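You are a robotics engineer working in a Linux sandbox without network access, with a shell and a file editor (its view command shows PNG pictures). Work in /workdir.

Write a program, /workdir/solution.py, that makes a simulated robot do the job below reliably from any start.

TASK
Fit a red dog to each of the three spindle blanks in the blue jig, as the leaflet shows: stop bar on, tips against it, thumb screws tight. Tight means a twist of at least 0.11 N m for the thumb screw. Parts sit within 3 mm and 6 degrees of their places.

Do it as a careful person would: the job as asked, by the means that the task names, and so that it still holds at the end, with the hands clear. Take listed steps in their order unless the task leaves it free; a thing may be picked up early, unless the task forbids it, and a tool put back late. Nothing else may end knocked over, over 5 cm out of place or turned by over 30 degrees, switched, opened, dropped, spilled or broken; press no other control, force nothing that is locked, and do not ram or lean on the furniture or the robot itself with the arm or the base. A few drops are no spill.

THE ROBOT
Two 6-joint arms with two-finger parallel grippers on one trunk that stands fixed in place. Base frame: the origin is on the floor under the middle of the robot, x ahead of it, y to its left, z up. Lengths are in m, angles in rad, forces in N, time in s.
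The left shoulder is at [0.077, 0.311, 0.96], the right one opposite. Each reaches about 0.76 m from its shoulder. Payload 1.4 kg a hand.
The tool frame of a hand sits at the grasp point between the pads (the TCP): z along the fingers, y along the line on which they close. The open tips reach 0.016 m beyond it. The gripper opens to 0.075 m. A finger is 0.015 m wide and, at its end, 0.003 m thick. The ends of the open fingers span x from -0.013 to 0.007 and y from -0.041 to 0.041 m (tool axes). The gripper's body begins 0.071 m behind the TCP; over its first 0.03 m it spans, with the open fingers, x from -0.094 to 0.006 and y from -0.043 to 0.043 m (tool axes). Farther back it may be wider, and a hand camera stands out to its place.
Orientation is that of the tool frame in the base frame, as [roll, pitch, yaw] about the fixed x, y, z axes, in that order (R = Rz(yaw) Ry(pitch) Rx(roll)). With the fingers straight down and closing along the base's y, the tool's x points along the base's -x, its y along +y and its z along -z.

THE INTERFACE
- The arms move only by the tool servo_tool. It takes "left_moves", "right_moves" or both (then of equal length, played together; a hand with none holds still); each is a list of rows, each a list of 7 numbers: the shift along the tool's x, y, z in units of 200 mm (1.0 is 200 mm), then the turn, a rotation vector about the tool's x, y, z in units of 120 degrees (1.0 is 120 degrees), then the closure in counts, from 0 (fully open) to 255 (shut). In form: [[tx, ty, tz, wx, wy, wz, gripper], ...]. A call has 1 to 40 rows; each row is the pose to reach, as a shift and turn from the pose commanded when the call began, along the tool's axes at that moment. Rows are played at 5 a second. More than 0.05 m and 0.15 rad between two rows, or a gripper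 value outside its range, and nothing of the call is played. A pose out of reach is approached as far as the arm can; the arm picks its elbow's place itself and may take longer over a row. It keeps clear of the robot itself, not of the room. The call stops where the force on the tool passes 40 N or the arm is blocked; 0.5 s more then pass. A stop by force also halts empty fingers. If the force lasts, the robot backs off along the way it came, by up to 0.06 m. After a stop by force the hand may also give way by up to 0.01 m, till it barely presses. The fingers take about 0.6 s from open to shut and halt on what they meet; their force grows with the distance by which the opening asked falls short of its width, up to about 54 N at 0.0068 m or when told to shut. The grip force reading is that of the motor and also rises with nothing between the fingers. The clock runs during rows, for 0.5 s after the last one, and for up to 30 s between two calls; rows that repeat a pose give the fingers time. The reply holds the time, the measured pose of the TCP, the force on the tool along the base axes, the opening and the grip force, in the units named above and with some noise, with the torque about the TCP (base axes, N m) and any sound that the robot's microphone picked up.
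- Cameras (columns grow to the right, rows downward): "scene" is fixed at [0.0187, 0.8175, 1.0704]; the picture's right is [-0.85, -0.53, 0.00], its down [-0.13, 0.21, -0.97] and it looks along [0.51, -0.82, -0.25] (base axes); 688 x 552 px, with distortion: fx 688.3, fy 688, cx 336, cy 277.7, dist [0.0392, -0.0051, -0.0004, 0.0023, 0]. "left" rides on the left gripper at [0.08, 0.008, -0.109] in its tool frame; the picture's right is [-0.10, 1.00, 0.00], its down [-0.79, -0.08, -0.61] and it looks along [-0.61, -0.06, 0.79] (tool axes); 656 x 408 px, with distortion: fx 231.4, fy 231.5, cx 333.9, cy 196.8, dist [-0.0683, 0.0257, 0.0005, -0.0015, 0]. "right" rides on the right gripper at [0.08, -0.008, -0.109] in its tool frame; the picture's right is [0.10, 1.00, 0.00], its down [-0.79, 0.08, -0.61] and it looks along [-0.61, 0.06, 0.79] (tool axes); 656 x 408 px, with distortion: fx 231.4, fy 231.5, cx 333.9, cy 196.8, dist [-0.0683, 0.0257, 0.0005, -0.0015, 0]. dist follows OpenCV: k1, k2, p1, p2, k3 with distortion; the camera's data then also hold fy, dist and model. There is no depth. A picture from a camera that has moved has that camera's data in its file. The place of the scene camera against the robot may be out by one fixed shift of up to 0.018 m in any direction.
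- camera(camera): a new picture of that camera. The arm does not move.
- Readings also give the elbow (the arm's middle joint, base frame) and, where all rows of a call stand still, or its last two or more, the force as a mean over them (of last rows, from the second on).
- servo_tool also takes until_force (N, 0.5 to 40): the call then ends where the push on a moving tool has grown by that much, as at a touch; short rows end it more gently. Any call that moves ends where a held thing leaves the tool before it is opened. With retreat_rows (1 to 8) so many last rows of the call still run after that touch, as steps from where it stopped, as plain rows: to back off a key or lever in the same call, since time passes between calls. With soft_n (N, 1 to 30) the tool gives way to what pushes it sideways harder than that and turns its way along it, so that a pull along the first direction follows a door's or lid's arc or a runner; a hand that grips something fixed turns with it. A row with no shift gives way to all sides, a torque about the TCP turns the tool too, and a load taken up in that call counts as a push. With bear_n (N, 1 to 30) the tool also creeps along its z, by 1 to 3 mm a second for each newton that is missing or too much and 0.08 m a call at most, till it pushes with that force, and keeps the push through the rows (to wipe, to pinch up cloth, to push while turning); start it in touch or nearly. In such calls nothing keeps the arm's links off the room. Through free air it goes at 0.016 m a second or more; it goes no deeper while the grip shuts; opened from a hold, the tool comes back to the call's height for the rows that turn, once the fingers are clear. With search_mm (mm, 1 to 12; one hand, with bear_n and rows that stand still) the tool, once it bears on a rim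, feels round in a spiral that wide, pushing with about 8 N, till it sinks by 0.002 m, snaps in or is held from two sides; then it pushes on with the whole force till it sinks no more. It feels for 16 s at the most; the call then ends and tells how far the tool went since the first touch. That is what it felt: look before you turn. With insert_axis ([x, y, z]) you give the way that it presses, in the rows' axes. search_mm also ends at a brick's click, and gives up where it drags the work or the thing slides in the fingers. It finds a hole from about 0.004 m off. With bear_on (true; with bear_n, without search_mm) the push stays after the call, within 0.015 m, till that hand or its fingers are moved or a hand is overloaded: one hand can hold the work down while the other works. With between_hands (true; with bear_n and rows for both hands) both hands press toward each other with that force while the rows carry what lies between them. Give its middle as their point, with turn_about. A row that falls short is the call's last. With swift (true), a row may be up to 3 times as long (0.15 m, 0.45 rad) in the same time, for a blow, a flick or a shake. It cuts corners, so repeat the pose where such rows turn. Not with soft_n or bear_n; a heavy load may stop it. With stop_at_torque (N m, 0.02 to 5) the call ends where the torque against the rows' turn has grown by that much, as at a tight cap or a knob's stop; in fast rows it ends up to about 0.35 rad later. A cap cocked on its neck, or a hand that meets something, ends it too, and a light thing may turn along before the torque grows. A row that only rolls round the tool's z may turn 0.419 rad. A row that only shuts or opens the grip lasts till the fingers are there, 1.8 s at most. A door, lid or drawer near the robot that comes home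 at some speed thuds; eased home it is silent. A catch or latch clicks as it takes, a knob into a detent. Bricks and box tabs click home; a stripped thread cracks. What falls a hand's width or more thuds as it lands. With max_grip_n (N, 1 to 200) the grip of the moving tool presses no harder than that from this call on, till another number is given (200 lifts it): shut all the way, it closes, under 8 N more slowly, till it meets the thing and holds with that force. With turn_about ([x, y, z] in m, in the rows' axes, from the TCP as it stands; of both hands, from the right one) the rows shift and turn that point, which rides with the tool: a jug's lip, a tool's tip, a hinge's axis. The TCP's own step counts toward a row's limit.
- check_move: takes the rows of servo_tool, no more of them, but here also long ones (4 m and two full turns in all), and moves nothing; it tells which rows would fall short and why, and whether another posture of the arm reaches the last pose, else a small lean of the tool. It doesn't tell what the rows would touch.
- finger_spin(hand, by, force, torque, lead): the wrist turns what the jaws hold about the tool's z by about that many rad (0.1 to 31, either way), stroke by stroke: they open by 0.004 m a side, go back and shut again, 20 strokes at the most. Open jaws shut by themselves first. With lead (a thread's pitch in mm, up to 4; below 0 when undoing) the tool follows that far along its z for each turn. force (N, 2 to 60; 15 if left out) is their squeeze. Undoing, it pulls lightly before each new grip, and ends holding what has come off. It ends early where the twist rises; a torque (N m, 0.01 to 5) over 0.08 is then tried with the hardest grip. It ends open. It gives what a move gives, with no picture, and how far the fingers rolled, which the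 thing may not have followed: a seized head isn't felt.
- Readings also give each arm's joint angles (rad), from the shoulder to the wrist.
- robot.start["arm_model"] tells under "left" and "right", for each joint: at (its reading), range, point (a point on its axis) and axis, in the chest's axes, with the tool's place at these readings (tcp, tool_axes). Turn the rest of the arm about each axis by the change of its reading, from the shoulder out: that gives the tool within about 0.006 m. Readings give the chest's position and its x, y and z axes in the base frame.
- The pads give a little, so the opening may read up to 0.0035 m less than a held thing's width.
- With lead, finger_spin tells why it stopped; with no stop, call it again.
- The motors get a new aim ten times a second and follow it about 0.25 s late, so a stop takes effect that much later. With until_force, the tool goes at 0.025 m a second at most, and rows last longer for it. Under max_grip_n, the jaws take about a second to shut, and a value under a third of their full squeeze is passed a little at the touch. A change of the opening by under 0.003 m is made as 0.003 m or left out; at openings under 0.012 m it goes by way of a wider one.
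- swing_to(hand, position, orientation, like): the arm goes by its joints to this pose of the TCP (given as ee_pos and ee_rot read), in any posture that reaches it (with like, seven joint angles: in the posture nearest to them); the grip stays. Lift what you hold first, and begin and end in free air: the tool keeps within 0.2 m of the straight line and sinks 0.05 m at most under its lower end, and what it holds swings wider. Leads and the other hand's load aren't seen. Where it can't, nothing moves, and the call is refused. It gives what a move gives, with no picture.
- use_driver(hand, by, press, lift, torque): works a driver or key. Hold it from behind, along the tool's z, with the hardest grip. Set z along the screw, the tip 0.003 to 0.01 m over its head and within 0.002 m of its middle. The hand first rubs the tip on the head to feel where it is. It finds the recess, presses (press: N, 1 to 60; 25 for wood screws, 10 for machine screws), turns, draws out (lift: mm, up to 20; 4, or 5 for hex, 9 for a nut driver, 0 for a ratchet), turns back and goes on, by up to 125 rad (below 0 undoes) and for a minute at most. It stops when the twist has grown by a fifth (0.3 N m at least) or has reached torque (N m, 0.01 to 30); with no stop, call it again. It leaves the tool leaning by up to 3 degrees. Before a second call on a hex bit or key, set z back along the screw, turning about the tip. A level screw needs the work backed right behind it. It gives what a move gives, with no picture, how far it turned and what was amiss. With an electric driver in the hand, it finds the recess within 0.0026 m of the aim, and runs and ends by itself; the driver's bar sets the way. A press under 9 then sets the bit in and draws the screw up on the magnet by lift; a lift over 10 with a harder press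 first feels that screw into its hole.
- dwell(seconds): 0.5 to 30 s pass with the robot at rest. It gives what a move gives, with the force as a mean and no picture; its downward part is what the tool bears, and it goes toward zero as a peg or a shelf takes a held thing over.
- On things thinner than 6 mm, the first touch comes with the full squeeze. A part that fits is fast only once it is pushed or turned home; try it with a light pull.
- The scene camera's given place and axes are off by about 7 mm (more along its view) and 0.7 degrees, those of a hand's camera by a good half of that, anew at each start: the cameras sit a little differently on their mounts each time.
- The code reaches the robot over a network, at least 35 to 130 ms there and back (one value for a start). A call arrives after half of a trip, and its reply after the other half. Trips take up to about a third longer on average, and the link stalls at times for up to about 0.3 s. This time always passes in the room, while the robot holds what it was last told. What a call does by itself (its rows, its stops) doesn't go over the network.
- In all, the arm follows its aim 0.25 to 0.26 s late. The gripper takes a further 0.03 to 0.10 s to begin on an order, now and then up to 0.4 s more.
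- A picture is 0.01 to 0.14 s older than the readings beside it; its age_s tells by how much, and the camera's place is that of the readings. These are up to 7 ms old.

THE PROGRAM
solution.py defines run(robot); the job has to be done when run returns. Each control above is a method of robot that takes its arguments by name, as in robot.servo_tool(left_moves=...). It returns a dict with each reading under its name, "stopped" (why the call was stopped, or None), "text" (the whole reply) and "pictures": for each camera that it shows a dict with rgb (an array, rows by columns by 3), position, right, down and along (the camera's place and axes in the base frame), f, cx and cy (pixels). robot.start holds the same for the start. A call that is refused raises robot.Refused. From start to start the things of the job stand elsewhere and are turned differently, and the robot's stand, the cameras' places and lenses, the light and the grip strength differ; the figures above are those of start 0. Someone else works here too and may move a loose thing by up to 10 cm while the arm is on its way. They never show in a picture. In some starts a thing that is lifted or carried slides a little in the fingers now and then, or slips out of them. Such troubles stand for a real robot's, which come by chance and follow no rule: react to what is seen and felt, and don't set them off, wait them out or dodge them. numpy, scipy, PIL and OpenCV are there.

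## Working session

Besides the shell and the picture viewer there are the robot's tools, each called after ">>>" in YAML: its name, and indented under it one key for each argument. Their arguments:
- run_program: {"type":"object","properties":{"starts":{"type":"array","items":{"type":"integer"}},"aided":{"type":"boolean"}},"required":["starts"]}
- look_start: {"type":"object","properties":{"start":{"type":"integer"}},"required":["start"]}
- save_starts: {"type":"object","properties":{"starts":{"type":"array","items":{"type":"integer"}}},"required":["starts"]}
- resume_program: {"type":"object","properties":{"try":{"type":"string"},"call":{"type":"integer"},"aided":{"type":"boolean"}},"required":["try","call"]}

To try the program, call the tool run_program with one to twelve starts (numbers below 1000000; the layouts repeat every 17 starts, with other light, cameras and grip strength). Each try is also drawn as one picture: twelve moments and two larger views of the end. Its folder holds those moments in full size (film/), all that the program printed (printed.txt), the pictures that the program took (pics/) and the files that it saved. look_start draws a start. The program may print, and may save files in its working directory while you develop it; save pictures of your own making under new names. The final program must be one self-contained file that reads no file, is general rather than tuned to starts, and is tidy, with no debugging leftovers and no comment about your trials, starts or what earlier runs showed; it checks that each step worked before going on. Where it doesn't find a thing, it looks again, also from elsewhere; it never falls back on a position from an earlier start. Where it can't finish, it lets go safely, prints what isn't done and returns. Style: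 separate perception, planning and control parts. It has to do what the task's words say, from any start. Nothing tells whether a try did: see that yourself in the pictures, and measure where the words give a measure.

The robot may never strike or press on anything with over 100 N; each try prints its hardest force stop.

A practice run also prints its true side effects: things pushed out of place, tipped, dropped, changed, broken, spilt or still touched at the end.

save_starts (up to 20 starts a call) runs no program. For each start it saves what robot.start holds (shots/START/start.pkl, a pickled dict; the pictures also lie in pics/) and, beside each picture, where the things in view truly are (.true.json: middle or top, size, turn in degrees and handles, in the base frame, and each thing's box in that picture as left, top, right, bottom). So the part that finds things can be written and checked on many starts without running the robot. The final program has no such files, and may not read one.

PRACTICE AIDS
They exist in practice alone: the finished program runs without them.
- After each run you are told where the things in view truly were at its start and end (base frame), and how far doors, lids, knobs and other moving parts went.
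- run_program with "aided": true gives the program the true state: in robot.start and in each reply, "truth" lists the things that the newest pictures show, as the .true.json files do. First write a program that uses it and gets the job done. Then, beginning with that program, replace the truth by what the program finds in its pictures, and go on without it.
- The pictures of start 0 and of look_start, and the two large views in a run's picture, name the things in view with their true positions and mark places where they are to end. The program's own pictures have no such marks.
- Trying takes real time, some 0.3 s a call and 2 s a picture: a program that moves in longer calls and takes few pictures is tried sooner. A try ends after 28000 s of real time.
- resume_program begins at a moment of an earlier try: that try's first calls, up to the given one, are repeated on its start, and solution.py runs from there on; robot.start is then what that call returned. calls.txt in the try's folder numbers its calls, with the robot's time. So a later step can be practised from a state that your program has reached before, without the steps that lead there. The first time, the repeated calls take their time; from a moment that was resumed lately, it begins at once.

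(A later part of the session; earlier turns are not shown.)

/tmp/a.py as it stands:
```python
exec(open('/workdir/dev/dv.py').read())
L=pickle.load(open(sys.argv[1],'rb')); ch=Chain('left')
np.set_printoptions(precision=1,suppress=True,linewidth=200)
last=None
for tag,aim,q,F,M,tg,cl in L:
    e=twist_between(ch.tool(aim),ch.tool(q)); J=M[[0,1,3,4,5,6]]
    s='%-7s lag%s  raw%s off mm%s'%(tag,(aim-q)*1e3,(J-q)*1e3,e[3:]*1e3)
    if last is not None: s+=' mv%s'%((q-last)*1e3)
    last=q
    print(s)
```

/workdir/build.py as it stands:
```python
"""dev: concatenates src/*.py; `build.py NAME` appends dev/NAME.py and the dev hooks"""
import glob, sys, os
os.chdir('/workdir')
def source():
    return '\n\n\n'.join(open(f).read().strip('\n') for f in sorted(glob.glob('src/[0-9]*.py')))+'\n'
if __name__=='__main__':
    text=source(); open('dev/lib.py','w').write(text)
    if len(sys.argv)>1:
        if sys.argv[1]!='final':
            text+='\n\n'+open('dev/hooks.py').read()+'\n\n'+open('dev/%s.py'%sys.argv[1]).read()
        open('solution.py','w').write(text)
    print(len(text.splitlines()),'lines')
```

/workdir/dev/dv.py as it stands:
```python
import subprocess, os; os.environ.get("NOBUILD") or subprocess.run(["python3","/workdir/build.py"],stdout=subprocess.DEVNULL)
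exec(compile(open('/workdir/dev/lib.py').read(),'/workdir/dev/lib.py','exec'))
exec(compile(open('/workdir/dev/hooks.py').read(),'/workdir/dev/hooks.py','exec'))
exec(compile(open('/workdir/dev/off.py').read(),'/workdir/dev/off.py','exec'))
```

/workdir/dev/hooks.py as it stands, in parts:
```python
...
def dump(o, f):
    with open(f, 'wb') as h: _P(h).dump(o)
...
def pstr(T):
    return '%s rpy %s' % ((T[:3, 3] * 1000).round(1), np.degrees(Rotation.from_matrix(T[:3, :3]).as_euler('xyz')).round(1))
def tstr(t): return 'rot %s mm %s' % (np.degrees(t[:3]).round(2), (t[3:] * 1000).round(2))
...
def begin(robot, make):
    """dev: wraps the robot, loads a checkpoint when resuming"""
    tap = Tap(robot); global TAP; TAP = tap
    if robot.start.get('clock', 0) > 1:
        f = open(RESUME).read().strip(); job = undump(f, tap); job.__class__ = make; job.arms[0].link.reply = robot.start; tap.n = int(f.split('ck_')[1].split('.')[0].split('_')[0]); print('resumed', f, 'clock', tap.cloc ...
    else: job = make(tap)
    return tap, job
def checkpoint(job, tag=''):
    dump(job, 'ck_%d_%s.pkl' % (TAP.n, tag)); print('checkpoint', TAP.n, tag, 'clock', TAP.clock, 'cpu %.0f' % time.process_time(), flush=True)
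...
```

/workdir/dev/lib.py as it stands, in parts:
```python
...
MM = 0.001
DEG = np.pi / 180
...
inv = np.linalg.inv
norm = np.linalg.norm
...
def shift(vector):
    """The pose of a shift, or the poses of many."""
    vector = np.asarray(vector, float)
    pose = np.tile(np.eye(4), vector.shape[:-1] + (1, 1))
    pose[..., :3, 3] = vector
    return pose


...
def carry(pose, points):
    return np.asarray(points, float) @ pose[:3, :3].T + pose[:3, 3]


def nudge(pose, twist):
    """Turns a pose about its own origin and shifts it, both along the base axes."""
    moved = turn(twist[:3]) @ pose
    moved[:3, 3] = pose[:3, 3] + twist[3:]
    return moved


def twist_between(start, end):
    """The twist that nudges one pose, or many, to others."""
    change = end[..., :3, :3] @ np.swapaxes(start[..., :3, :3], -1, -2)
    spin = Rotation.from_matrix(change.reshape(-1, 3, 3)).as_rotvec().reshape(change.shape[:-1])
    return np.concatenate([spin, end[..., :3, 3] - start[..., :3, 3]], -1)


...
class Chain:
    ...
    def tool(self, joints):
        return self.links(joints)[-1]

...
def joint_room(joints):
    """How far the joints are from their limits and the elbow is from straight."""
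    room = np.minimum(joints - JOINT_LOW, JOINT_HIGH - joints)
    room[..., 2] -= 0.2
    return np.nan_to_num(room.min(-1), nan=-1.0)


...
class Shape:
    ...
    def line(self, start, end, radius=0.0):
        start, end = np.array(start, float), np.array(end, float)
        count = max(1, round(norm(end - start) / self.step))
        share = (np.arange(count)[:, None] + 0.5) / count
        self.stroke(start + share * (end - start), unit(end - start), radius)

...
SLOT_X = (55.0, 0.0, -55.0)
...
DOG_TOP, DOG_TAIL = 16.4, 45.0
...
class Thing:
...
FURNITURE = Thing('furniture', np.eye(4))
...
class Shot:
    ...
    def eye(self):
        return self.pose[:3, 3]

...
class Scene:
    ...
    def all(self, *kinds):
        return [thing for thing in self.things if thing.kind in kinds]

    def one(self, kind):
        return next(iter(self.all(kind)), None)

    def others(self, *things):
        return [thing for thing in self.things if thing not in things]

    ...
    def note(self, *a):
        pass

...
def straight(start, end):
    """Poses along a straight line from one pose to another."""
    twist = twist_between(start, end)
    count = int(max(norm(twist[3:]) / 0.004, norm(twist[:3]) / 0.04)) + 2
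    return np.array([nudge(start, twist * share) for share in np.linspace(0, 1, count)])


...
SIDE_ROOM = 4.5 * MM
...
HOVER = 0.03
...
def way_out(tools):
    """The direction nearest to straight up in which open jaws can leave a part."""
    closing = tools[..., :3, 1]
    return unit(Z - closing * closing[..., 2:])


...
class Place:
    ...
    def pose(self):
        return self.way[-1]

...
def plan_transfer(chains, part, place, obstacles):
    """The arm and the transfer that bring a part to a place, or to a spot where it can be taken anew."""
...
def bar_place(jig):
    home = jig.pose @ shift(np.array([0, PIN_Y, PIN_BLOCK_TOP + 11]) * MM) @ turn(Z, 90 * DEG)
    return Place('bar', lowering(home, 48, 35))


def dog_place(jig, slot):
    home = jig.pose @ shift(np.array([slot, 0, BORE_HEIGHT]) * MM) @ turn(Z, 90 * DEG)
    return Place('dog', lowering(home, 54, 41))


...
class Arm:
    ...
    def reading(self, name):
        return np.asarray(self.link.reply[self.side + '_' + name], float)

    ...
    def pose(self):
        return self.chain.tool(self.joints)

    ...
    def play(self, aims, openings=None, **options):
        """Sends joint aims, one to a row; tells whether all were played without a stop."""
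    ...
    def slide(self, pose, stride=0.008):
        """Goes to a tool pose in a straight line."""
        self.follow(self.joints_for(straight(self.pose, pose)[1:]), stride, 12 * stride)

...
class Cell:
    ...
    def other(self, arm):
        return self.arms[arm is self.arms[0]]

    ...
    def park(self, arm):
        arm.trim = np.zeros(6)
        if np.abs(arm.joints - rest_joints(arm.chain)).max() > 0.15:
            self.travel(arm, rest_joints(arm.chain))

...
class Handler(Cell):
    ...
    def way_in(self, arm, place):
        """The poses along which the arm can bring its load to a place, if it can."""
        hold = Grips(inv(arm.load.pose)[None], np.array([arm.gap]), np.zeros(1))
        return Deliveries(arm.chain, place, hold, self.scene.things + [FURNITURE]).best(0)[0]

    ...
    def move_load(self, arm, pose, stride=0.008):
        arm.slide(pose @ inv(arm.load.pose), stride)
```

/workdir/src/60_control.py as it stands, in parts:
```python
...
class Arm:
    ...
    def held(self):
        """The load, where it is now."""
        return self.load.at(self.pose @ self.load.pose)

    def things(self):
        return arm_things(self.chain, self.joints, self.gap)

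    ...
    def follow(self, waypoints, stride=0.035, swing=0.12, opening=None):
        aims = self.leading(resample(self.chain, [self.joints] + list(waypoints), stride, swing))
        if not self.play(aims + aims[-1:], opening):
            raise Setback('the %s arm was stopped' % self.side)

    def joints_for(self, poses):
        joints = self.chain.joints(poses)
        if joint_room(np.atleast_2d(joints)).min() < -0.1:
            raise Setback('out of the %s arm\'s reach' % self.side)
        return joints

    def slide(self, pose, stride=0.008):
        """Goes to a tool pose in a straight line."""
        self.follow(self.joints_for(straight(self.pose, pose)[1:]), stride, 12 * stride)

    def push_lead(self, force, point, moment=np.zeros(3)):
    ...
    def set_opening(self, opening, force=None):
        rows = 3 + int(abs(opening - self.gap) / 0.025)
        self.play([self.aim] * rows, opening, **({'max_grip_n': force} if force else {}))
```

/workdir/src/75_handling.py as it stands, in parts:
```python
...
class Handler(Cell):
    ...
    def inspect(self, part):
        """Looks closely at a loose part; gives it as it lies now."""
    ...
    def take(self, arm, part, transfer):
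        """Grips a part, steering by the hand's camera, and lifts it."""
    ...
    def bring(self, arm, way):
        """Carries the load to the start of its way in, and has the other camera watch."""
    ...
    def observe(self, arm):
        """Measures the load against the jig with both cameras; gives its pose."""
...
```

>>> resume_program:
  try: "012_start0"
  call: 93

```text
start 0: the program ran to its end; ended at 308 s after 78 calls; force stops 0; side effects: stop bar is still touched; picture: runs/013_start0/film.png
truly, at the start (base frame, m): stop bar middle [0.605, 0.275, 0.761], turned -4.0 degrees; carrier dog middle [0.54, 0.34, 0.784], turned -94.0 degrees; spindle blank middle [0.517, -0.192, 0.77], turned 147.0 degrees; carrier dog middle [0.535, 0.28, 0.784], turned -94.0 degrees; spindle blank middle [0.565, -0.206, 0.77], turned 73.0 degrees; carrier dog middle [0.531, 0.221, 0.784], turned -94.0 degrees; spindle blank middle [0.613, -0.22, 0.77], turned 0.0 degrees; thumb screw middle [0.421, 0.458, 0.751], turned 104.0 degrees; thumb screw middle [0.38, 0.369, 0.751], turned -44.0 degrees; thumb screw middle [0.383, 0.175, 0.751], turned -163.0 degrees; dog board middle [0.535, 0.28, 0.763], turned -94.0 degrees
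truly, at the end (base frame, m): stop bar middle [0.536, 0.117, 0.83], turned 90.0 degrees; carrier dog middle [0.54, 0.34, 0.784], turned -94.0 degrees; spindle blank middle [0.517, -0.192, 0.77], turned 147.0 degrees; carrier dog middle [0.535, 0.28, 0.784], turned -94.0 degrees; spindle blank middle [0.565, -0.206, 0.77], turned 73.0 degrees; carrier dog middle [0.531, 0.221, 0.784], turned -94.0 degrees; spindle blank middle [0.613, -0.22, 0.77], turned 0.0 degrees; thumb screw middle [0.421, 0.458, 0.751], turned 104.0 degrees; thumb screw middle [0.38, 0.369, 0.751], turned -44.0 degrees; thumb screw middle [0.383, 0.175, 0.751], turned -163.0 degrees; dog board middle [0.535, 0.28, 0.763], turned -94.0 degrees; dog fitting leaflet middle [0.8, 0.161, 0.873], turned -79.0 degrees; blank board middle [0.565, -0.206, 0.755], turned -107.0 degrees
resumed /workdir/runs/012_start0/ck_93_barhover.pkl clock 196.4
J1 mode 0 own [2.6 1.9 1.2 0.6 1.2 0.5 1.8 1.7] sd [0.67 1.32 2.58 3.04 0.93 1.84 0.3  0.34 1.07]
J1 mode 1 own [2.4 2.1 2.3 2.4 2.3 1.8 2.8 1.5] sd [0.37 1.12 4.27 2.74 0.56 1.48 0.8  0.39 1.43]
J3 mode 0 own [10.5  1.2 -0.5 19.  -1.9  0.  19.9  3.5] sd [1.08 1.82 8.29 5.31 0.94 1.42 1.16 0.66 2.27]
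J3 mode 1 own [  2.1 -12.3  14.7  -7.3   6.8  -2.2  -4.2  -4.8] sd [0.86 2.77 7.99 3.16 0.73 0.45 1.19 0.75 2.38]
J4 mode 0 own [-5.2 13.7 13.   8.4  4.1  8.5  8.8  4. ] sd [0.9  2.13 6.6  5.64 0.46 0.5  1.2  0.61 1.82]
J4 mode 1 own [10.8 10.7 -1.1  8.1  2.  -0.4  4.5  2.3] sd [0.54 1.56 4.71 4.43 0.75 0.44 1.11 0.39 1.51]
J5 mode 0 own [1.9 4.1 3.9 2.8 5.5 4.1 4.5 3.8] sd [0.68 0.84 5.8  4.08 1.02 0.57 0.85 0.39 1.42]
J5 mode 1 own [3.4 8.1 4.3 9.5 6.7 8.3 7.8 4.2] sd [0.91 1.5  5.48 4.94 2.13 1.17 0.69 0.23 1.82]
#162 track bar [0.91 0.95 0.96 0.95] [1272.  609.  320.  308.] rot [ 0.16 -1.59  0.2 ] mm [-0.34  0.97 -1.43]
vision-readings rot [ 0.16 -1.59  0.2 ] mm [-0.34  0.97 -1.43]
#165 track bar [0.9  0.94 0.94 0.97] [1262.  587.  334.  305.] rot [-0.35 -0.11 -0.18] mm [ 0.16 -0.01 -0.08]
vision-readings rot [-0.35 -0.11 -0.18] mm [ 0.16 -0.01 -0.08]
#168 track bar [0.9  0.95 0.95 0.96] [1269.  611.  318.  308.] rot [0.42 0.15 0.1 ] mm [-0.22  0.11 -0.3 ]
vision-readings rot [0.42 0.15 0.1 ] mm [-0.22  0.11 -0.3 ]
#171 track bar [0.9  0.95 0.95 0.97] [1245.  569.  331.  305.] rot [-0.44 -0.05 -0.03] mm [-0.04 -0.04 -0.24]
vision-readings rot [-0.44 -0.05 -0.03] mm [-0.04 -0.04 -0.24]
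```

```bash
cd /workdir && cat > dev/x_kick.py <<'E'
def run(robot):
    tap, cell = begin(robot, Handler)
    try:
        arm = cell.arms[0]; place = bar_place(cell.scene.one('jig')); way = cell.way_in(arm, place)
        cell.move_load(arm, way[0]); L = []
        def rec(tag, target=None):
            L.append((tag, arm.aim.copy(), arm.readings, arm.reading('force'), arm.reading('joint angles'), None, tap.clock))
        base = arm.readings; print(base, joint_room(base[None]))
        arm.play([base] * 3); rec('base')
        for k in range(5): arm.play([base] * 3); rec('same')
        for j, K in ((4, .028), (5, .028), (3, .028)):
              for k in range(5):
                e = np.eye(6)[j]; aim = arm.aim.copy()
                arm.play([aim + K * e] * 2); rec('J%d out' % (j + 1)); arm.play([aim] * 2); rec('J%d back' % (j + 1))
        for k in range(4): arm.link.reply = tap.dwell(seconds=2); rec('dwell')
        pickle.dump(L, open('ctl.pkl', 'wb'))
    except Exception: traceback.print_exc(file=sys.stdout)
E
python3 build.py x_kick
```

```text
2123 lines
```

>>> resume_program:
  try: "012_start0"
  call: 93

```text
start 0: the program ran to its end; ended at 244 s after 41 calls; force stops 0; side effects: stop bar is still touched; picture: runs/014_start0/film.png
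truly, at the start (base frame, m): stop bar middle [0.605, 0.275, 0.761], turned -4.0 degrees; carrier dog middle [0.54, 0.34, 0.784], turned -94.0 degrees; spindle blank middle [0.517, -0.192, 0.77], turned 147.0 degrees; carrier dog middle [0.535, 0.28, 0.784], turned -94.0 degrees; spindle blank middle [0.565, -0.206, 0.77], turned 73.0 degrees; carrier dog middle [0.531, 0.221, 0.784], turned -94.0 degrees; spindle blank middle [0.613, -0.22, 0.77], turned 0.0 degrees; thumb screw middle [0.421, 0.458, 0.751], turned 104.0 degrees; thumb screw middle [0.38, 0.369, 0.751], turned -44.0 degrees; thumb screw middle [0.383, 0.175, 0.751], turned -163.0 degrees; dog board middle [0.535, 0.28, 0.763], turned -94.0 degrees
truly, at the end (base frame, m): stop bar middle [0.536, 0.116, 0.831], turned 90.0 degrees; carrier dog middle [0.54, 0.34, 0.784], turned -94.0 degrees; spindle blank middle [0.517, -0.192, 0.77], turned 147.0 degrees; carrier dog middle [0.535, 0.28, 0.784], turned -94.0 degrees; spindle blank middle [0.565, -0.206, 0.77], turned 73.0 degrees; carrier dog middle [0.531, 0.221, 0.784], turned -94.0 degrees; spindle blank middle [0.613, -0.22, 0.77], turned 0.0 degrees; thumb screw middle [0.421, 0.458, 0.751], turned 104.0 degrees; thumb screw middle [0.38, 0.369, 0.751], turned -44.0 degrees; thumb screw middle [0.383, 0.175, 0.751], turned -163.0 degrees; dog board middle [0.535, 0.28, 0.763], turned -94.0 degrees; dog fitting leaflet middle [0.8, 0.161, 0.873], turned -79.0 degrees; blank board middle [0.565, -0.206, 0.755], turned -107.0 degrees
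resumed /workdir/runs/012_start0/ck_93_barhover.pkl clock 196.4
[0.38 1.02 0.79 1.09 1.65 0.33] [0.35]
```

```bash
cd /workdir && python3 /tmp/a.py runs/014_start0/ctl.pkl
```

```text
base    lag[-1.5 -0.9  1.4 -1.1 -2.  -0.5]  raw[ 0.4  1.8 -4.5  1.4 -0.7 -0.5] off mm[-0.2 -0.4 -0.1]
same    lag[-1.5 -0.9  1.  -0.7 -2.  -0.5]  raw[ 0.4  1.8 -4.9  1.8 -0.7 -0.5] off mm[-0.2 -0.4 -0.2] mv[ 0.  -0.   0.4 -0.4  0.   0. ]
same    lag[-1.5 -0.2 -0.3 -0.2 -2.  -0.6]  raw[ 0.3  2.4 -6.2  2.4 -0.7 -0.6] off mm[-0.3 -0.4 -0.2] mv[ 0.1 -0.7  1.3 -0.6  0.   0.1]
same    lag[-1.4  0.1 -1.2  0.5 -2.  -0.4]  raw[ 0.5  2.7 -7.1  3.  -0.7 -0.4] off mm[-0.3 -0.3 -0.3] mv[-0.2 -0.3  0.9 -0.7 -0.  -0.2]
same    lag[-1.1 -3.3  4.8 -4.1 -1.3 -0.4]  raw[ 0.7 -0.6 -1.  -1.6  0.  -0.4] off mm[-0.3 -0.3 -0.4] mv[-0.2  3.3 -6.   4.6 -0.7 -0.1]
same    lag[-1.2 -2.6  3.5 -3.5 -1.3 -0.4]  raw[ 0.7  0.  -0.3 -1.   0.  -0.5] off mm[-0.4 -0.3 -0.4] mv[ 0.1 -0.7  1.3 -0.6  0.   0.1]
J5 out  lag[-0.8 -4.4 -9.   1.   9.9 -0.9]  raw[ 1.1  0.2  1.1 -1.5  0.2 -0.9] off mm[-3.  -1.  -4.6] mv[-0.4  1.8 12.6 -4.4 16.8  0.4]
J5 back lag[-1.4 -2.4 -9.3  0.6 -4.8 -1.3]  raw[ 0.4  0.2 -1.1  1.1 -0.5  0.6] off mm[-2.2  0.9 -3.7] mv[  0.6  -2.    0.3   0.4 -13.3   0.5]
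J5 out  lag[ -1.   -6.2 -15.7  10.4   6.6   0. ]  raw[ 0.9  0.5 -0.5 -1.1  0.9 -0. ] off mm[-2.4 -0.7 -7.1] mv[-0.5  3.8  6.4 -9.8 16.6 -1.4]
J5 back lag[-1.3 -4.4  2.2 -6.2 -5.9 -0.9]  raw[ 0.6  0.2 -1.6  1.4  0.4 -1. ] off mm[-1.2  0.8 -1.7] mv[  0.3  -1.8 -17.9  16.5 -15.5   1. ]
J5 out  lag[-0.7 -3.5 -6.5 -2.3  4.3 -1.7]  raw[-0.8  1.2 -3.3  2.2 -0.4  0.2] off mm[-2.7 -0.1 -3.5] mv[-0.6 -0.9  8.7 -3.8 17.8  0.8]
J5 back lag[-1.3 -3.6 -1.9 -5.5 -4.3  0.8]  raw[ 0.6  1.  -1.7  1.1  2.   0.7] off mm[-2.   0.9 -2.4] mv[  0.6   0.1  -4.6   3.1 -19.4  -2.5]
J5 out  lag[  0.   -6.9 -14.9   5.6   5.3   0.6]  raw[-0.1  0.8 -0.8  1.2  0.6  0.6] off mm[-3.1  0.4 -7.3] mv[ -1.3   3.2  13.1 -11.1  18.4   0.2]
J5 back lag[ -0.6  -5.4 -16.1   4.9  -5.1  -1. ]  raw[ 1.3  1.3 -1.9  2.4  1.2 -1. ] off mm[-2.9  1.7 -6.9] mv[  0.6  -1.5   1.1   0.7 -17.7   1.6]
J5 out  lag[-0.3 -7.7 -0.5  0.7  3.   0. ]  raw[-0.4 -0.  -2.3  1.3  0.4 -0. ] off mm[-0.9 -0.3 -3.9] mv[ -0.3   2.3 -15.6   4.2  19.9  -1. ]
J5 back lag[-1.4 -7.4  0.6 -5.7 -8.7 -1.4]  raw[ 0.5  0.2  0.8  0.8  0.6 -1.4] off mm[-1.6  1.4 -3.6] mv[  1.1  -0.2  -1.1   6.5 -16.2   1.4]
J6 out  lag[-1.  -6.9 -1.7 -3.3 -6.9  1.9]  raw[ 0.9 -0.2 -0.5  1.2 -0.6  0.8] off mm[-1.6  1.4 -3.9] mv[-0.4 -0.6  2.3 -2.4 -1.8 24.8]
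J6 back lag[-1.3 -6.4 -3.9  1.2 -4.9 -3. ]  raw[ 0.5  1.3 -2.8  1.7 -2.6 -1. ] off mm[-1.2  0.5 -4.2] mv[  0.4  -0.5   2.3  -4.6  -2.  -23.1]
J6 out  lag[-0.8 -9.9 -0.7  0.3 -2.7  8. ]  raw[ 1.1 -0.3  0.4 -0.2 -0.4  0.9] off mm[-1.1  0.8 -5.1] mv[-0.5  3.5 -3.2  0.9 -2.2 17. ]
J6 back lag[ -1.4 -10.3  -5.9   3.   -4.4  -6.3]  raw[ 0.5  1.4 -0.7  0.5 -2.  -0.4] off mm[-1.7  0.4 -6.6] mv[  0.6   0.3   5.1  -2.7   1.7 -13.7]
J6 out  lag[-0.2 -7.  -1.8 -3.  -0.7  9.4]  raw[-0.3  0.6 -0.6 -0.4  0.6  1.3] off mm[-1.8  1.1 -4. ] mv[-1.2 -3.2 -4.1  6.  -3.6 12.3]
J6 back lag[ -0.4  -9.3 -11.1   5.2  -1.2  -5.5]  raw[-0.5  0.3 -0.9  0.7  1.1  0.5] off mm[-2.3  0.7 -7.5] mv[  0.2   2.3   9.3  -8.1   0.5 -13.1]
J6 out  lag[ -1.9 -11.6  -7.5   4.3  -3.4   2.7]  raw[ 0.   0.   0.6 -0.2 -1.1 -0.4] off mm[-2.1  0.5 -7.7] mv[ 1.5  2.3 -3.5  0.9  2.2 19.9]
J6 back lag[-0.9 -9.1 -2.7 -5.6 -1.4 -9.1]  raw[ 0.9  0.6  0.4 -1.1  0.9 -0.2] off mm[-2.9  0.5 -5.3] mv[ -0.9  -2.6  -4.8   9.9  -2.  -16.2]
J6 out  lag[-2.6 -8.6 -1.5 -4.7 -3.2  3.9]  raw[ 0.3 -0.9 -0.3 -0.2 -0.8  0.9] off mm[-2.6  0.3 -4.7] mv[ 1.7 -0.5 -1.2 -0.9  1.8 15. ]
J6 back lag[ -1.2 -10.2   2.4  -6.7  -2.2  -8.2]  raw[ 0.6 -0.5  2.6 -2.2  0.1 -1.2] off mm[-2.1  0.2 -4.5] mv[ -1.4   1.6  -3.9   2.   -0.9 -15.9]
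J4 out  lag[-0.2 -9.1 -0.6  2.5 -0.8 -2. ]  raw[-0.3  0.5 -0.4  2.   0.6  0. ] off mm[-0.5  0.1 -4.6] mv[-1.1 -1.1  3.  18.8 -1.5 -6.2]
J4 back lag[-0.8 -6.6 -0.8 -8.2 -2.3 -2. ]  raw[ 1.1  1.1 -2.7  3.3  0.  -0. ] off mm[-2.7  1.  -3.6] mv[  0.6  -2.6   0.2 -17.3   1.6   0. ]
J4 out  lag[ -1.   -9.3 -10.8   4.3  -0.8  -1.5]  raw[ 0.8  0.4 -0.6 -0.1  1.5  0.5] off mm[-2.6  0.5 -7.3] mv[ 0.3  2.7  9.9 15.5 -1.5 -0.5]
J4 back lag[ -1.4  -7.1 -11.9   0.2  -2.4  -1.9]  raw[ 0.5  0.5 -1.7  0.7 -0.1  0.1] off mm[-3.5  1.  -6.7] mv[  0.3  -2.1   1.1 -23.9   1.6   0.4]
J4 out  lag[-0.8 -9.7  5.5 -9.7 -1.8 -3.1]  raw[ 1.1 -0.  -0.4 -0.2  0.5 -1.1] off mm[-2.   0.5 -3.4] mv[ -0.6   2.6 -17.4  37.9  -0.6   1.2]
J4 back lag[ -0.3 -14.2  21.2 -15.9  -1.3  -1. ]  raw[ 1.6 -2.5  5.3 -4.4  1.   0.9] off mm[-0.2  0.1 -1.6] mv[ -0.5   4.5 -15.7 -21.8  -0.5  -2. ]
J4 out  lag[ -1.6 -12.8  -1.5   4.9  -0.9  -1.5]  raw[ 0.3 -0.1 -1.3  2.4  1.4  0.4] off mm[-0.8 -0.5 -6.6] mv[ 1.3 -1.4 22.6  7.2 -0.4  0.5]
J4 back lag[ -0.1 -15.3   8.1  -1.3  -3.   -2.7]  raw[-0.2 -0.6  1.3 -0.7 -0.7 -0.7] off mm[ 0.2  0.3 -5.4] mv[ -1.5   2.5  -9.6 -21.8   2.    1.1]
J4 out  lag[ -0.6 -12.9  10.8  -2.3  -1.8  -2.2]  raw[ 1.3  1.8 -2.1  0.2  0.5 -0.2] off mm[ 0.6 -0.4 -3.5] mv[ 0.5 -2.4 -2.6 29.  -1.2 -0.5]
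J4 back lag[ -0.3 -13.7   5.2  -9.1  -1.8  -2.7]  raw[-0.5 -1.   3.3 -1.6  0.5 -0.8] off mm[-2.2  0.9 -5.5] mv[ -0.3   0.8   5.6 -21.2  -0.    0.6]
dwell   lag[ -0.4 -11.6   2.1  -6.1  -2.5  -2.7]  raw[-0.5  1.  -1.8  1.4 -0.2 -0.7] off mm[-2.   0.9 -5.3] mv[ 0.1 -2.   3.1 -3.   0.7 -0.1]
dwell   lag[ -0.3 -12.3   3.7  -7.1  -2.4  -2.6]  raw[-0.5  0.4 -0.1  0.5 -0.1 -0.6] off mm[-1.9  0.9 -5.2] mv[-0.1  0.7 -1.7  1.  -0.  -0.1]
dwell   lag[ -0.5 -13.3   5.9  -8.3  -2.5  -2.7]  raw[-0.6 -0.6  2.1 -0.8 -0.2 -0.7] off mm[-1.8  0.8 -5.1] mv[ 0.1  0.9 -2.2  1.3  0.   0.1]
dwell   lag[ -0.4 -13.9   7.6  -9.3  -2.5  -2.6]  raw[-0.5 -1.3  1.7 -1.8 -0.1 -0.7] off mm[-1.7  0.8 -5. ] mv[-0.1  0.7 -1.7  1.  -0.  -0.1]
```

```bash
cd /workdir && cat > dev/x_kick.py <<'E'
def run(robot):
    tap, cell = begin(robot, Handler)
    try:
        arm = cell.arms[0]; place = bar_place(cell.scene.one('jig')); way = cell.way_in(arm, place)
        cell.move_load(arm, way[0]); L = []
        def rec(tag, target=None):
            L.append((tag, arm.aim.copy(), arm.readings, arm.reading('force'), arm.reading('joint angles'), None, tap.clock))
        def swing(aim):
            arm.aim = aim; pose = arm.ideal.tool(arm.aim)
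            arm.link.reply = tap.swing_to(hand='left', position=pose[:3, 3].tolist(), orientation=Rotation.from_matrix(pose[:3, :3]).as_euler('xyz').tolist())
        base = arm.readings; e = np.eye(6)[4]
        arm.play([base] * 3); rec('base')
        for k in range(8): arm.play([base + 1e-4 * e * (k % 2)] * 3); rec('tiny')
        for k in range(8): arm.play([base + 4e-3 * e * (k % 2)] * 3); rec('small')
        for k in range(10): swing(base + 0.028 * e * (k % 2)); rec('swing')
        for k in range(6): arm.play([base + 0.028 * e * (k % 2)] * 10); rec('long')
        T = arm.pose; cell.other(arm); cell.park(cell.other(arm))
        arm.slide(nudge(T, np.r_[0, -25 * DEG, 0, 0, 0, 0.06]), 0.02); base = arm.readings; print(base)
        for k in range(12): arm.play([base + 0.028 * e * (k % 2)] * 2); rec('bent')
        pickle.dump(L, open('ctl.pkl', 'wb'))
    except Exception: traceback.print_exc(file=sys.stdout)
E
python3 build.py x_kick
```

```text
2127 lines
```

>>> resume_program:
  try: "012_start0"
  call: 93

```text
start 0: the program ran to its end; ended at 259 s after 48 calls; force stops 0; side effects: stop bar is still touched; picture: runs/015_start0/film.png
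truly, at the start (base frame, m): stop bar middle [0.605, 0.275, 0.761], turned -4.0 degrees; carrier dog middle [0.54, 0.34, 0.784], turned -94.0 degrees; spindle blank middle [0.517, -0.192, 0.77], turned 147.0 degrees; carrier dog middle [0.535, 0.28, 0.784], turned -94.0 degrees; spindle blank middle [0.565, -0.206, 0.77], turned 73.0 degrees; carrier dog middle [0.531, 0.221, 0.784], turned -94.0 degrees; spindle blank middle [0.613, -0.22, 0.77], turned 0.0 degrees; thumb screw middle [0.421, 0.458, 0.751], turned 104.0 degrees; thumb screw middle [0.38, 0.369, 0.751], turned -44.0 degrees; thumb screw middle [0.383, 0.175, 0.751], turned -163.0 degrees; dog board middle [0.535, 0.28, 0.763], turned -94.0 degrees
truly, at the end (base frame, m): stop bar middle [0.542, 0.123, 0.887], turned 91.0 degrees; carrier dog middle [0.54, 0.34, 0.784], turned -94.0 degrees; spindle blank middle [0.517, -0.192, 0.77], turned 147.0 degrees; carrier dog middle [0.535, 0.28, 0.784], turned -94.0 degrees; spindle blank middle [0.565, -0.206, 0.77], turned 73.0 degrees; carrier dog middle [0.531, 0.221, 0.784], turned -94.0 degrees; spindle blank middle [0.613, -0.22, 0.77], turned 0.0 degrees; thumb screw middle [0.421, 0.458, 0.751], turned 104.0 degrees; thumb screw middle [0.38, 0.369, 0.751], turned -44.0 degrees; thumb screw middle [0.383, 0.175, 0.751], turned -163.0 degrees; dog board middle [0.535, 0.28, 0.763], turned -94.0 degrees; dog fitting leaflet middle [0.8, 0.161, 0.873], turned -79.0 degrees; blank board middle [0.565, -0.206, 0.755], turned -107.0 degrees
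resumed /workdir/runs/012_start0/ck_93_barhover.pkl clock 196.4
[0.44 0.56 1.45 0.51 1.84 0.33]
```

```bash
cd /workdir && python3 /tmp/a.py runs/015_start0/ctl.pkl | sed 's/raw\[[^]]*\]//'
```

```text
base    lag[-1.5 -0.9  1.4 -1.1 -2.  -0.5]   off mm[-0.2 -0.4 -0.1]
tiny    lag[-1.5 -0.9  1.  -0.7 -2.  -0.5]   off mm[-0.2 -0.4 -0.2] mv[ 0.  -0.   0.4 -0.4  0.   0. ]
tiny    lag[-1.5 -0.2 -0.3 -0.2 -1.9 -0.6]   off mm[-0.3 -0.4 -0.2] mv[ 0.1 -0.7  1.3 -0.6  0.   0.1]
tiny    lag[-1.4  0.1 -1.2  0.5 -2.  -0.4]   off mm[-0.3 -0.3 -0.3] mv[-0.2 -0.3  0.9 -0.7 -0.  -0.2]
tiny    lag[-1.1 -3.3  4.8 -4.1 -1.2 -0.4]   off mm[-0.3 -0.3 -0.4] mv[-0.2  3.3 -6.   4.6 -0.7 -0.1]
tiny    lag[-1.2 -2.6  3.5 -3.5 -1.3 -0.4]   off mm[-0.4 -0.3 -0.4] mv[ 0.1 -0.7  1.3 -0.6  0.   0.1]
tiny    lag[-1.2 -2.6  3.1 -3.1 -1.2 -0.4]   off mm[-0.4 -0.3 -0.5] mv[ 0.  -0.   0.4 -0.4  0.   0. ]
tiny    lag[-1.3 -3.6  5.8 -4.8 -1.3 -0.5]   off mm[-0.3 -0.4 -0.3] mv[ 0.1  1.  -2.6  1.7  0.   0.1]
tiny    lag[-1.3 -3.6  5.8 -4.8 -1.2 -0.5]   off mm[-0.3 -0.4 -0.3] mv[0. 0. 0. 0. 0. 0.]
small   lag[-1.4 -2.9  4.1 -3.8 -1.4 -0.6]   off mm[-0.4 -0.4 -0.4] mv[ 0.1 -0.7  1.7 -1.   0.   0.1]
small   lag[-0.4 -2.2  2.3 -2.6  2.9  0.3]   off mm[-0.6 -0.5 -0.5] mv[-1.  -0.7  1.8 -1.1 -0.2 -0.9]
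small   lag[-0.5 -1.5  0.6 -1.6 -1.1  0.3]   off mm[-0.4  0.1 -0.6] mv[ 0.1 -0.7  1.7 -1.   0.   0.1]
small   lag[-0.5 -1.5  0.2 -1.2  2.9  0.3]   off mm[-0.7 -0.5 -0.7] mv[ 0.  -0.   0.4 -0.4  0.   0. ]
small   lag[-0.5 -1.5  0.2 -1.2 -1.1  0.3]   off mm[-0.4  0.1 -0.7] mv[0. 0. 0. 0. 0. 0.]
small   lag[-0.5 -1.5  0.2 -1.2  2.9  0.3]   off mm[-0.7 -0.5 -0.7] mv[0. 0. 0. 0. 0. 0.]
small   lag[-1.  -2.7  3.  -4.4  0.3 -0.3]   off mm[-0.8 -0.3 -0.6] mv[ 0.5  1.2 -2.8  3.2 -1.5  0.6]
small   lag[ 0.3 -3.1  3.3 -4.3  4.4 -0. ]   off mm[-0.8 -0.3 -0.7] mv[-1.3  0.4 -0.3 -0.1 -0.1 -0.3]
swing   lag[-1.4 -3.6  3.1 -4.4 -1.7 -0.8]   off mm[-0.8 -0.2 -1. ] mv[1.7 0.5 0.2 0.  2.1 0.8]
swing   lag[-1.4 -7.9 -6.6  4.1  3.8 -1.2]   off mm[-1.8 -0.7 -5.6] mv[-0.1  4.3  9.7 -8.5 22.6  0.4]
swing   lag[  1.3  -2.7 -13.9   4.   -2.8   0.3]   off mm[-2.1  2.1 -5. ] mv[ -2.7  -5.2   7.3   0.1 -21.4  -1.5]
swing   lag[ 0.3 -7.4 -0.9 -0.9  7.2 -2.5]   off mm[-1.5 -0.6 -3.9] mv[  1.1   4.7 -13.    4.9  18.    2.7]
swing   lag[-0.4 -5.8 -4.  -2.1 -7.1 -2.3]   off mm[-1.6  1.6 -4. ] mv[  0.7  -1.5   3.1   1.2 -13.7  -0.1]
swing   lag[-1.6 -5.5 -5.9 -0.3  6.2 -1.6]   off mm[-2.6 -1.  -4.3] mv[ 1.3 -0.3  1.9 -1.8 14.7 -0.7]
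swing   lag[-0.9 -3.2 -6.1 -2.3 -6.3  1.1]   off mm[-2.   1.5 -3.3] mv[ -0.8  -2.2   0.2   2.  -15.5  -2.7]
swing   lag[-1.1 -7.7  2.3 -6.6  4.9  0.8]   off mm[-2.2 -0.5 -3.3] mv[ 0.2  4.5 -8.4  4.4 16.8  0.3]
swing   lag[-1.9 -5.6  0.  -6.3 -7.  -1.8]   off mm[-1.9  0.9 -2.9] mv[  0.8  -2.1   2.3  -0.4 -16.1   2.7]
swing   lag[-2.3 -5.5 -5.3  2.1  8.7 -0. ]   off mm[-2.2 -1.9 -4.1] mv[ 0.4 -0.2  5.3 -8.4 12.3 -1.8]
long    lag[-0.6 -7.7 -0.5 -3.7 -6.9 -1.6]   off mm[-1.4  1.4 -4. ] mv[ -1.7   2.2  -4.8   5.8 -12.4   1.5]
long    lag[-0.2 -4.9 -6.6 -0.1  6.3 -1.2]   off mm[-2.4 -0.3 -4.2] mv[-0.4 -2.7  6.1 -3.6 14.8 -0.3]
long    lag[-0.2 -5.3 -5.8 -2.8 -6.4 -2.3]   off mm[-2.1  1.8 -4.2] mv[ -0.1   0.3  -0.8   2.7 -15.3   1. ]
long    lag[ -0.5  -5.5 -11.1   7.    5.9  -0.3]   off mm[-1.9 -0.5 -5.6] mv[ 0.3  0.3  5.3 -9.8 15.8 -2. ]
long    lag[-0.9 -7.1 -9.2  0.1 -7.3 -1.2]   off mm[-2.5  1.8 -6. ] mv[  0.4   1.6  -1.9   6.9 -14.8   0.9]
long    lag[-1.2 -8.2 -2.6 -1.7  3.5 -1.3]   off mm[-2.2 -0.4 -4.8] mv[ 0.3  1.1 -6.6  1.8 17.2  0.1]
bent    lag[  0.7   0.4 -10.2  -7.4   3.6   1.3]   off mm[-4.   1.7 -4.2] mv[  55.1 -462.2  665.  -568.5  168.     0.2]
bent    lag[  1.2  -0.4  -7.  -15.5   9.3  -1.6]   off mm[-5.1  1.3 -4.5] mv[-0.5  0.8 -3.2  8.2 22.3  2.9]
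bent    lag[  0.8  -0.8  -6.7 -14.4  -3.4  -1.5]   off mm[-4.2  3.  -4.1] mv[  0.4   0.4  -0.3  -1.1 -15.3  -0.2]
bent    lag[  1.5   0.7  -8.4 -14.   12.5   0.5]   off mm[-5.2  1.  -4.4] mv[-0.6 -1.5  1.7 -0.4 12.1 -2. ]
bent    lag[  1.3  -0.8  -6.2 -11.6  -0.   -0.3]   off mm[-3.6  2.4 -3.7] mv[  0.2   1.4  -2.2  -2.4 -15.5   0.8]
bent    lag[ -1.   -0.5  -6.6 -10.6   8.9  -1.4]   off mm[-4.4 -0.2 -3.9] mv[ 2.3 -0.3  0.4 -1.  19.1  1.1]
bent    lag[ -0.   -0.4  -6.2 -14.   -5.9  -1.1]   off mm[-4.   2.9 -3.6] mv[ -1.   -0.1  -0.4   3.5 -13.2  -0.3]
bent    lag[ -0.   -0.6  -6.  -13.1   9.5  -1.9]   off mm[-4.6  0.3 -4. ] mv[ 0.   0.2 -0.2 -1.  12.6  0.8]
bent    lag[  0.8   0.6  -5.9 -13.7  -1.2  -0.7]   off mm[-3.9  2.5 -3.1] mv[ -0.9  -1.2  -0.1   0.6 -17.3  -1.1]
bent    lag[  1.2  -1.1  -3.7 -13.3  13.2   1.1]   off mm[-4.1  0.2 -3.6] mv[-0.3  1.7 -2.1 -0.4 13.6 -1.8]
bent    lag[  0.6  -1.3  -4.1 -15.8  -1.5   0.1]   off mm[-4.   2.5 -3.6] mv[  0.6   0.2   0.3   2.5 -13.3   1. ]
bent    lag[  0.1   0.3  -6.2 -12.7   9.3  -1.5]   off mm[-4.5  0.4 -3.6] mv[ 0.5 -1.5  2.1 -3.1 17.2  1.6]
```

```bash
cd /workdir && python3 - <<'E'
p='src/75_handling.py'; s=open(p).read()
s+='''
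    def home_in(self, arm, pose, tip, tolerance):
        """Hops down onto a pose until a point of the load is over its place."""
        bias, last = np.zeros(3), None
        for _ in range(8):
            miss = carry(arm.held().pose, tip) - carry(pose, tip)
            self.scene.note('miss', (miss * 1000).round(1))
            if norm(miss[:2]) < tolerance and abs(miss[2]) < 3 * MM:
                return
            if last is not None:
                bias -= 0.6 * miss
            last = shift(bias) @ pose @ inv(arm.load.pose)
            arm.glide([shift(7 * MM * Z) @ last, last], 0.005)

    def let_go(self, arm, pose, seated):
        """Opens the jaws a little and draws them off the part."""
        self.scene.things.append(Thing(arm.load.kind, pose, seated))
        arm.load = None
        arm.relax()
        arm.set_opening(arm.gap + SIDE_ROOM + MM)
        arm.slide(shift(HOVER * way_out(arm.pose)) @ arm.pose)
'''
open(p,'w').write(s)
p='src/60_control.py'; s=open(p).read()
s=s.replace('''    def slide(self, pose, stride=0.008):
        """Goes to a tool pose in a straight line."""
        self.follow(self.joints_for(straight(self.pose, pose)[1:]), stride, 12 * stride)
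''','''    def glide(self, poses, stride=0.008):
        """Goes from tool pose to tool pose in straight lines."""
        path = [straight(start, end)[1:] for start, end in zip([self.pose] + poses, poses)]
        self.follow(self.joints_for(np.concatenate(path)), stride, 12 * stride)

    def slide(self, pose, stride=0.008):
        self.glide([pose], stride)

    def relax(self):
        """Stops pushing."""
        self.play([self.readings] * 2)
''')
open(p,'w').write(s)
E
cat > dev/x_dog.py <<'E'
def run(robot):
    tap, cell = begin(robot, Handler)
    try:
        arm = cell.arms[0]; jig = cell.scene.one('jig'); place = bar_place(jig); way = cell.way_in(arm, place)
        cell.move_load(arm, way[0])
        for _ in range(2):
            print('err', tstr(twist_between(way[1], cell.observe(arm)))); cell.home_in(arm, way[1], np.zeros(3), 0.6 * MM)
        cell.move_load(arm, shift(-3 * MM * Z) @ way[2], 0.004); print('home', tstr(twist_between(way[2], arm.held().pose)), arm.reading('force'))
        print('err', tstr(twist_between(way[2], cell.observe(arm))))
        cell.let_go(arm, way[2], True); checkpoint(cell, 'bar')
        part = cell.inspect(cell.scene.all('dog')[0]); print('dog', pstr(part.pose))
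        place = dog_place(jig, SLOT_X[0])
        k, tr = plan_transfer([a.chain for a in cell.arms], part, place, cell.scene.others(part) + [FURNITURE]); arm = cell.arms[k]
        print(arm.side, 'cost', tr.cost, 'grip', pstr(tr.grip), 'tool', pstr(tr.tool), tr.place is place)
        cell.take(arm, part, tr)
        way = cell.way_in(arm, place); cell.bring(arm, way); print('joints', arm.joints)
        tip = -DOG_TAIL * MM * Z
        for _ in range(3):
            print('err', tstr(twist_between(way[1], cell.observe(arm)))); cell.home_in(arm, way[1], tip, 0.4 * MM)
        checkpoint(cell, 'doghover')
        cell.move_load(arm, shift(-14 * MM * Z) @ way[1], 0.003); print('home', tstr(twist_between(way[2], arm.held().pose)), arm.reading('force'))
        print('err', tstr(twist_between(way[2], cell.observe(arm))))
    except Exception: traceback.print_exc(file=sys.stdout)
E
python3 build.py x_dog
```

```text
2158 lines
```

>>> resume_program:
  try: "012_start0"
  call: 93

```text
start 0: the program ran to its end; ended at 337 s after 81 calls; force stops 0; side effects: carrier is still touched; picture: runs/016_start0/film.png
truly, at the start (base frame, m): stop bar middle [0.605, 0.275, 0.761], turned -4.0 degrees; carrier dog middle [0.54, 0.34, 0.784], turned -94.0 degrees; spindle blank middle [0.517, -0.192, 0.77], turned 147.0 degrees; carrier dog middle [0.535, 0.28, 0.784], turned -94.0 degrees; spindle blank middle [0.565, -0.206, 0.77], turned 73.0 degrees; carrier dog middle [0.531, 0.221, 0.784], turned -94.0 degrees; spindle blank middle [0.613, -0.22, 0.77], turned 0.0 degrees; thumb screw middle [0.421, 0.458, 0.751], turned 104.0 degrees; thumb screw middle [0.38, 0.369, 0.751], turned -44.0 degrees; thumb screw middle [0.383, 0.175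, 0.751], turned -163.0 degrees; dog board middle [0.535, 0.28, 0.763], turned -94.0 degrees
truly, at the end (base frame, m): stop bar middle [0.54, 0.114, 0.795], turned 90.0 degrees; carrier dog middle [0.54, 0.34, 0.784], turned -94.0 degrees; spindle blank middle [0.517, -0.192, 0.77], turned 147.0 degrees; carrier dog middle [0.595, 0.088, 0.809], turned -88.0 degrees; spindle blank middle [0.565, -0.206, 0.77], turned 73.0 degrees; carrier dog middle [0.531, 0.221, 0.784], turned -94.0 degrees; spindle blank middle [0.613, -0.22, 0.77], turned 0.0 degrees; thumb screw middle [0.421, 0.458, 0.751], turned 104.0 degrees; thumb screw middle [0.38, 0.369, 0.751], turned -44.0 degrees; thumb screw middle [0.383, 0.175, 0.751], turned -163.0 degrees; dog fitting leaflet middle [0.8, 0.161, 0.873], turned -79.0 degrees; dog board middle [0.535, 0.28, 0.763], turned -94.0 degrees; blank board middle [0.565, -0.206, 0.755], turned -107.0 degrees
 [ 0.23 -0.34  0.1 ] mm [-0.94  0.89 -0.61]
err rot [ 0.36 -0.47  0.09] mm [ 3.24  0.39 13.34]
#106 miss [ 3.2  0.4 13.3]
#107 miss [-2.7  1.2 -6.1]
#108 miss [-1.4 -0.4 -3.9]
#109 miss [-0.6  0.1 -3.2]
#110 miss [0.4 1.  3.6]
#111 miss [-0.6 -1.7 -0.6]
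#112 miss [ 0.1  1.7 -4.3]
#113 miss [ 1.1 -1.2  6.3]
home rot [ 0.1   0.78 -0.21] mm [-3.57 -0.09 -1.06] [ 1.7 -0.2  4.5]
#117 track bar [0.87 0.96 0.95 0.94] [1163.  559.  277.  309.] rot [-0.04 -0.7   0.12] mm [3.07 0.2  1.55]
err rot [ 0.05  0.09 -0.09] mm [-0.5   0.12  0.49]
checkpoint 120 bar clock 234.2 cpu 3
dog [517.8 287.8 798.4] rpy [ -0.2  -0.3 -93.9]
left cost 0.7337799600301014 grip [ 0.  -3.1  8.3] rpy [180.  30. -90.] tool [514.8 288.  806.7] rpy [-179.6   29.8  176.2] True
#131 track dog [0.97 0.95 0.96 0.88] [310. 288.  46. 109.] rot [0.75 0.1  0.2 ] mm [-0.33 -0.07 -0.04]
#133 track dog [0.96 0.94 0.87 0.74] [250. 335.  15.  69.] rot [-0.21  0.75  0.29] mm [ 0.41 -0.51  1.31]
#135 gap 0.0118 0.0118
#137 hold ((0.93 178) (0.92 160) (0.94 126) (0.88 154)) rot [0.43 1.23 1.06] mm [ 0.55 -0.15  0.66]
joints [0.41 0.94 1.03 0.71 1.78 0.4 ]
#143 track dog [0.89 0.97 0.98 0.94] [1077.  486.  166.  331.] rot [ 0.67 -2.58 -0.95] mm [-3.33 -0.83 -0.02]
err rot [ 0.86 -1.78 -1.18] mm [-4.81 -1.07  7.99]
#143 miss [-3.4 -0.4  8. ]
#144 miss [-4.1  0.6 -5.7]
#145 miss [-2.7  3.7 -7.2]
#146 miss [ 0.7 -2.2  6. ]
#147 miss [-0.7  2.2 -3.4]
#148 miss [ 1.7 -0.6  1.8]
#149 miss [-1.1 -2.4 -5.8]
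#150 miss [2.2 0.4 0.8]
#153 track dog [0.88 0.96 0.96 0.87] [1081.  490.  150.  251.] rot [-0.21  0.54  0.14] mm [-0.99  0.97 -0.21]
err rot [0.29 1.56 0.18] mm [-1.48  0.89 -2.46]
#153 miss [-2.7  1.1 -2.4]
#154 miss [-2.7  2.  -6.5]
#155 miss [-3.1 -1.1 -2.5]
#156 miss [2.1 1.7 1.7]
#157 miss [-2.7 -1.1 -4. ]
#158 miss [1.7 0.9 3.4]
#159 miss [-0.2 -1.3 -3.7]
#160 miss [-0.3  2.7 -3.9]
#163 track dog [0.89 0.96 0.97 0.91] [1056.  486.  146.  256.] rot [ 0.14 -0.67  0.09] mm [-0.01  0.67  1.03]
err rot [0.47 0.04 0.29] mm [ 1.18 -0.06  4.5 ]
#163 miss [1.1 0.3 4.5]
#164 miss [-2.4  0.2 -7.4]
#165 miss [-0.3  1.   1.6]
#166 miss [-0.7 -2.   1.3]
#167 miss [ 0.1  1.2 -1. ]
#168 miss [-1.6  0.2 -1.6]
#169 miss [-0.1  2.2 -0.7]
#170 miss [ 0.6 -2.4  1.3]
checkpoint 171 doghover clock 335.7 cpu 33
home rot [0.3  0.32 0.05] mm [-0.02  0.27 26.18] [ 1.5 -1.2 -0.4]
#174 track dog [0.89 0.95 0.96 0.95] [1103.  468.  138.  199.] rot [-0.16  0.27  0.06] mm [ 0.33 -0.5  -1.21]
err rot [0.14 0.6  0.11] mm [ 0.31 -0.23 24.97]
```

```bash
cd /workdir && cat runs/016_start0/printed.txt
```

```text
resumed /workdir/runs/012_start0/ck_93_barhover.pkl clock 196.4
#96 track bar [0.87 0.95 0.95 0.96] [1312.  591.  351.  305.] rot [ 0.62  0.11 -0.05] mm [-0.7  -0.14 -1.38]
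err rot [ 0.77  0.59 -0.09] mm [-2.47 -0.19  6.46]
#96 miss [-2.5 -0.2  6.5]
#97 miss [-2.5 -0.3 -6.5]
#98 miss [-0.2  1.1 -8.6]
#99 miss [-1.3  0.2  2.4]
#100 miss [-0.7  1.4  0.4]
#101 miss [ 0.1 -1.3 -2. ]
#102 miss [0.3 1.5 0.1]
#103 miss [-3.2 -0.5 -4.2]
#106 track bar [0.89 0.96 0.96 0.98] [1323.  631.  369.  303.] rot [ 0.23 -0.34  0.1 ] mm [-0.94  0.89 -0.61]
err rot [ 0.36 -0.47  0.09] mm [ 3.24  0.39 13.34]
#106 miss [ 3.2  0.4 13.3]
#107 miss [-2.7  1.2 -6.1]
#108 miss [-1.4 -0.4 -3.9]
#109 miss [-0.6  0.1 -3.2]
#110 miss [0.4 1.  3.6]
#111 miss [-0.6 -1.7 -0.6]
#112 miss [ 0.1  1.7 -4.3]
#113 miss [ 1.1 -1.2  6.3]
home rot [ 0.1   0.78 -0.21] mm [-3.57 -0.09 -1.06] [ 1.7 -0.2  4.5]
#117 track bar [0.87 0.96 0.95 0.94] [1163.  559.  277.  309.] rot [-0.04 -0.7   0.12] mm [3.07 0.2  1.55]
err rot [ 0.05  0.09 -0.09] mm [-0.5   0.12  0.49]
checkpoint 120 bar clock 234.2 cpu 3
dog [517.8 287.8 798.4] rpy [ -0.2  -0.3 -93.9]
left cost 0.7337799600301014 grip [ 0.  -3.1  8.3] rpy [180.  30. -90.] tool [514.8 288.  806.7] rpy [-179.6   29.8  176.2] True
#131 track dog [0.97 0.95 0.96 0.88] [310. 288.  46. 109.] rot [0.75 0.1  0.2 ] mm [-0.33 -0.07 -0.04]
#133 track dog [0.96 0.94 0.87 0.74] [250. 335.  15.  69.] rot [-0.21  0.75  0.29] mm [ 0.41 -0.51  1.31]
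#135 gap 0.0118 0.0118
#137 hold ((0.93 178) (0.92 160) (0.94 126) (0.88 154)) rot [0.43 1.23 1.06] mm [ 0.55 -0.15  0.66]
joints [0.41 0.94 1.03 0.71 1.78 0.4 ]
#143 track dog [0.89 0.97 0.98 0.94] [1077.  486.  166.  331.] rot [ 0.67 -2.58 -0.95] mm [-3.33 -0.83 -0.02]
err rot [ 0.86 -1.78 -1.18] mm [-4.81 -1.07  7.99]
#143 miss [-3.4 -0.4  8. ]
#144 miss [-4.1  0.6 -5.7]
#145 miss [-2.7  3.7 -7.2]
#146 miss [ 0.7 -2.2  6. ]
#147 miss [-0.7  2.2 -3.4]
#148 miss [ 1.7 -0.6  1.8]
#149 miss [-1.1 -2.4 -5.8]
#150 miss [2.2 0.4 0.8]
#153 track dog [0.88 0.96 0.96 0.87] [1081.  490.  150.  251.] rot [-0.21  0.54  0.14] mm [-0.99  0.97 -0.21]
err rot [0.29 1.56 0.18] mm [-1.48  0.89 -2.46]
#153 miss [-2.7  1.1 -2.4]
#154 miss [-2.7  2.  -6.5]
#155 miss [-3.1 -1.1 -2.5]
#156 miss [2.1 1.7 1.7]
#157 miss [-2.7 -1.1 -4. ]
#158 miss [1.7 0.9 3.4]
#159 miss [-0.2 -1.3 -3.7]
#160 miss [-0.3  2.7 -3.9]
#163 track dog [0.89 0.96 0.97 0.91] [1056.  486.  146.  256.] rot [ 0.14 -0.67  0.09] mm [-0.01  0.67  1.03]
err rot [0.47 0.04 0.29] mm [ 1.18 -0.06  4.5 ]
#163 miss [1.1 0.3 4.5]
#164 miss [-2.4  0.2 -7.4]
#165 miss [-0.3  1.   1.6]
#166 miss [-0.7 -2.   1.3]
#167 miss [ 0.1  1.2 -1. ]
#168 miss [-1.6  0.2 -1.6]
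#169 miss [-0.1  2.2 -0.7]
#170 miss [ 0.6 -2.4  1.3]
checkpoint 171 doghover clock 335.7 cpu 33
home rot [0.3  0.32 0.05] mm [-0.02  0.27 26.18] [ 1.5 -1.2 -0.4]
#174 track dog [0.89 0.95 0.96 0.95] [1103.  468.  138.  199.] rot [-0.16  0.27  0.06] mm [ 0.33 -0.5  -1.21]
err rot [0.14 0.6  0.11] mm [ 0.31 -0.23 24.97]
```

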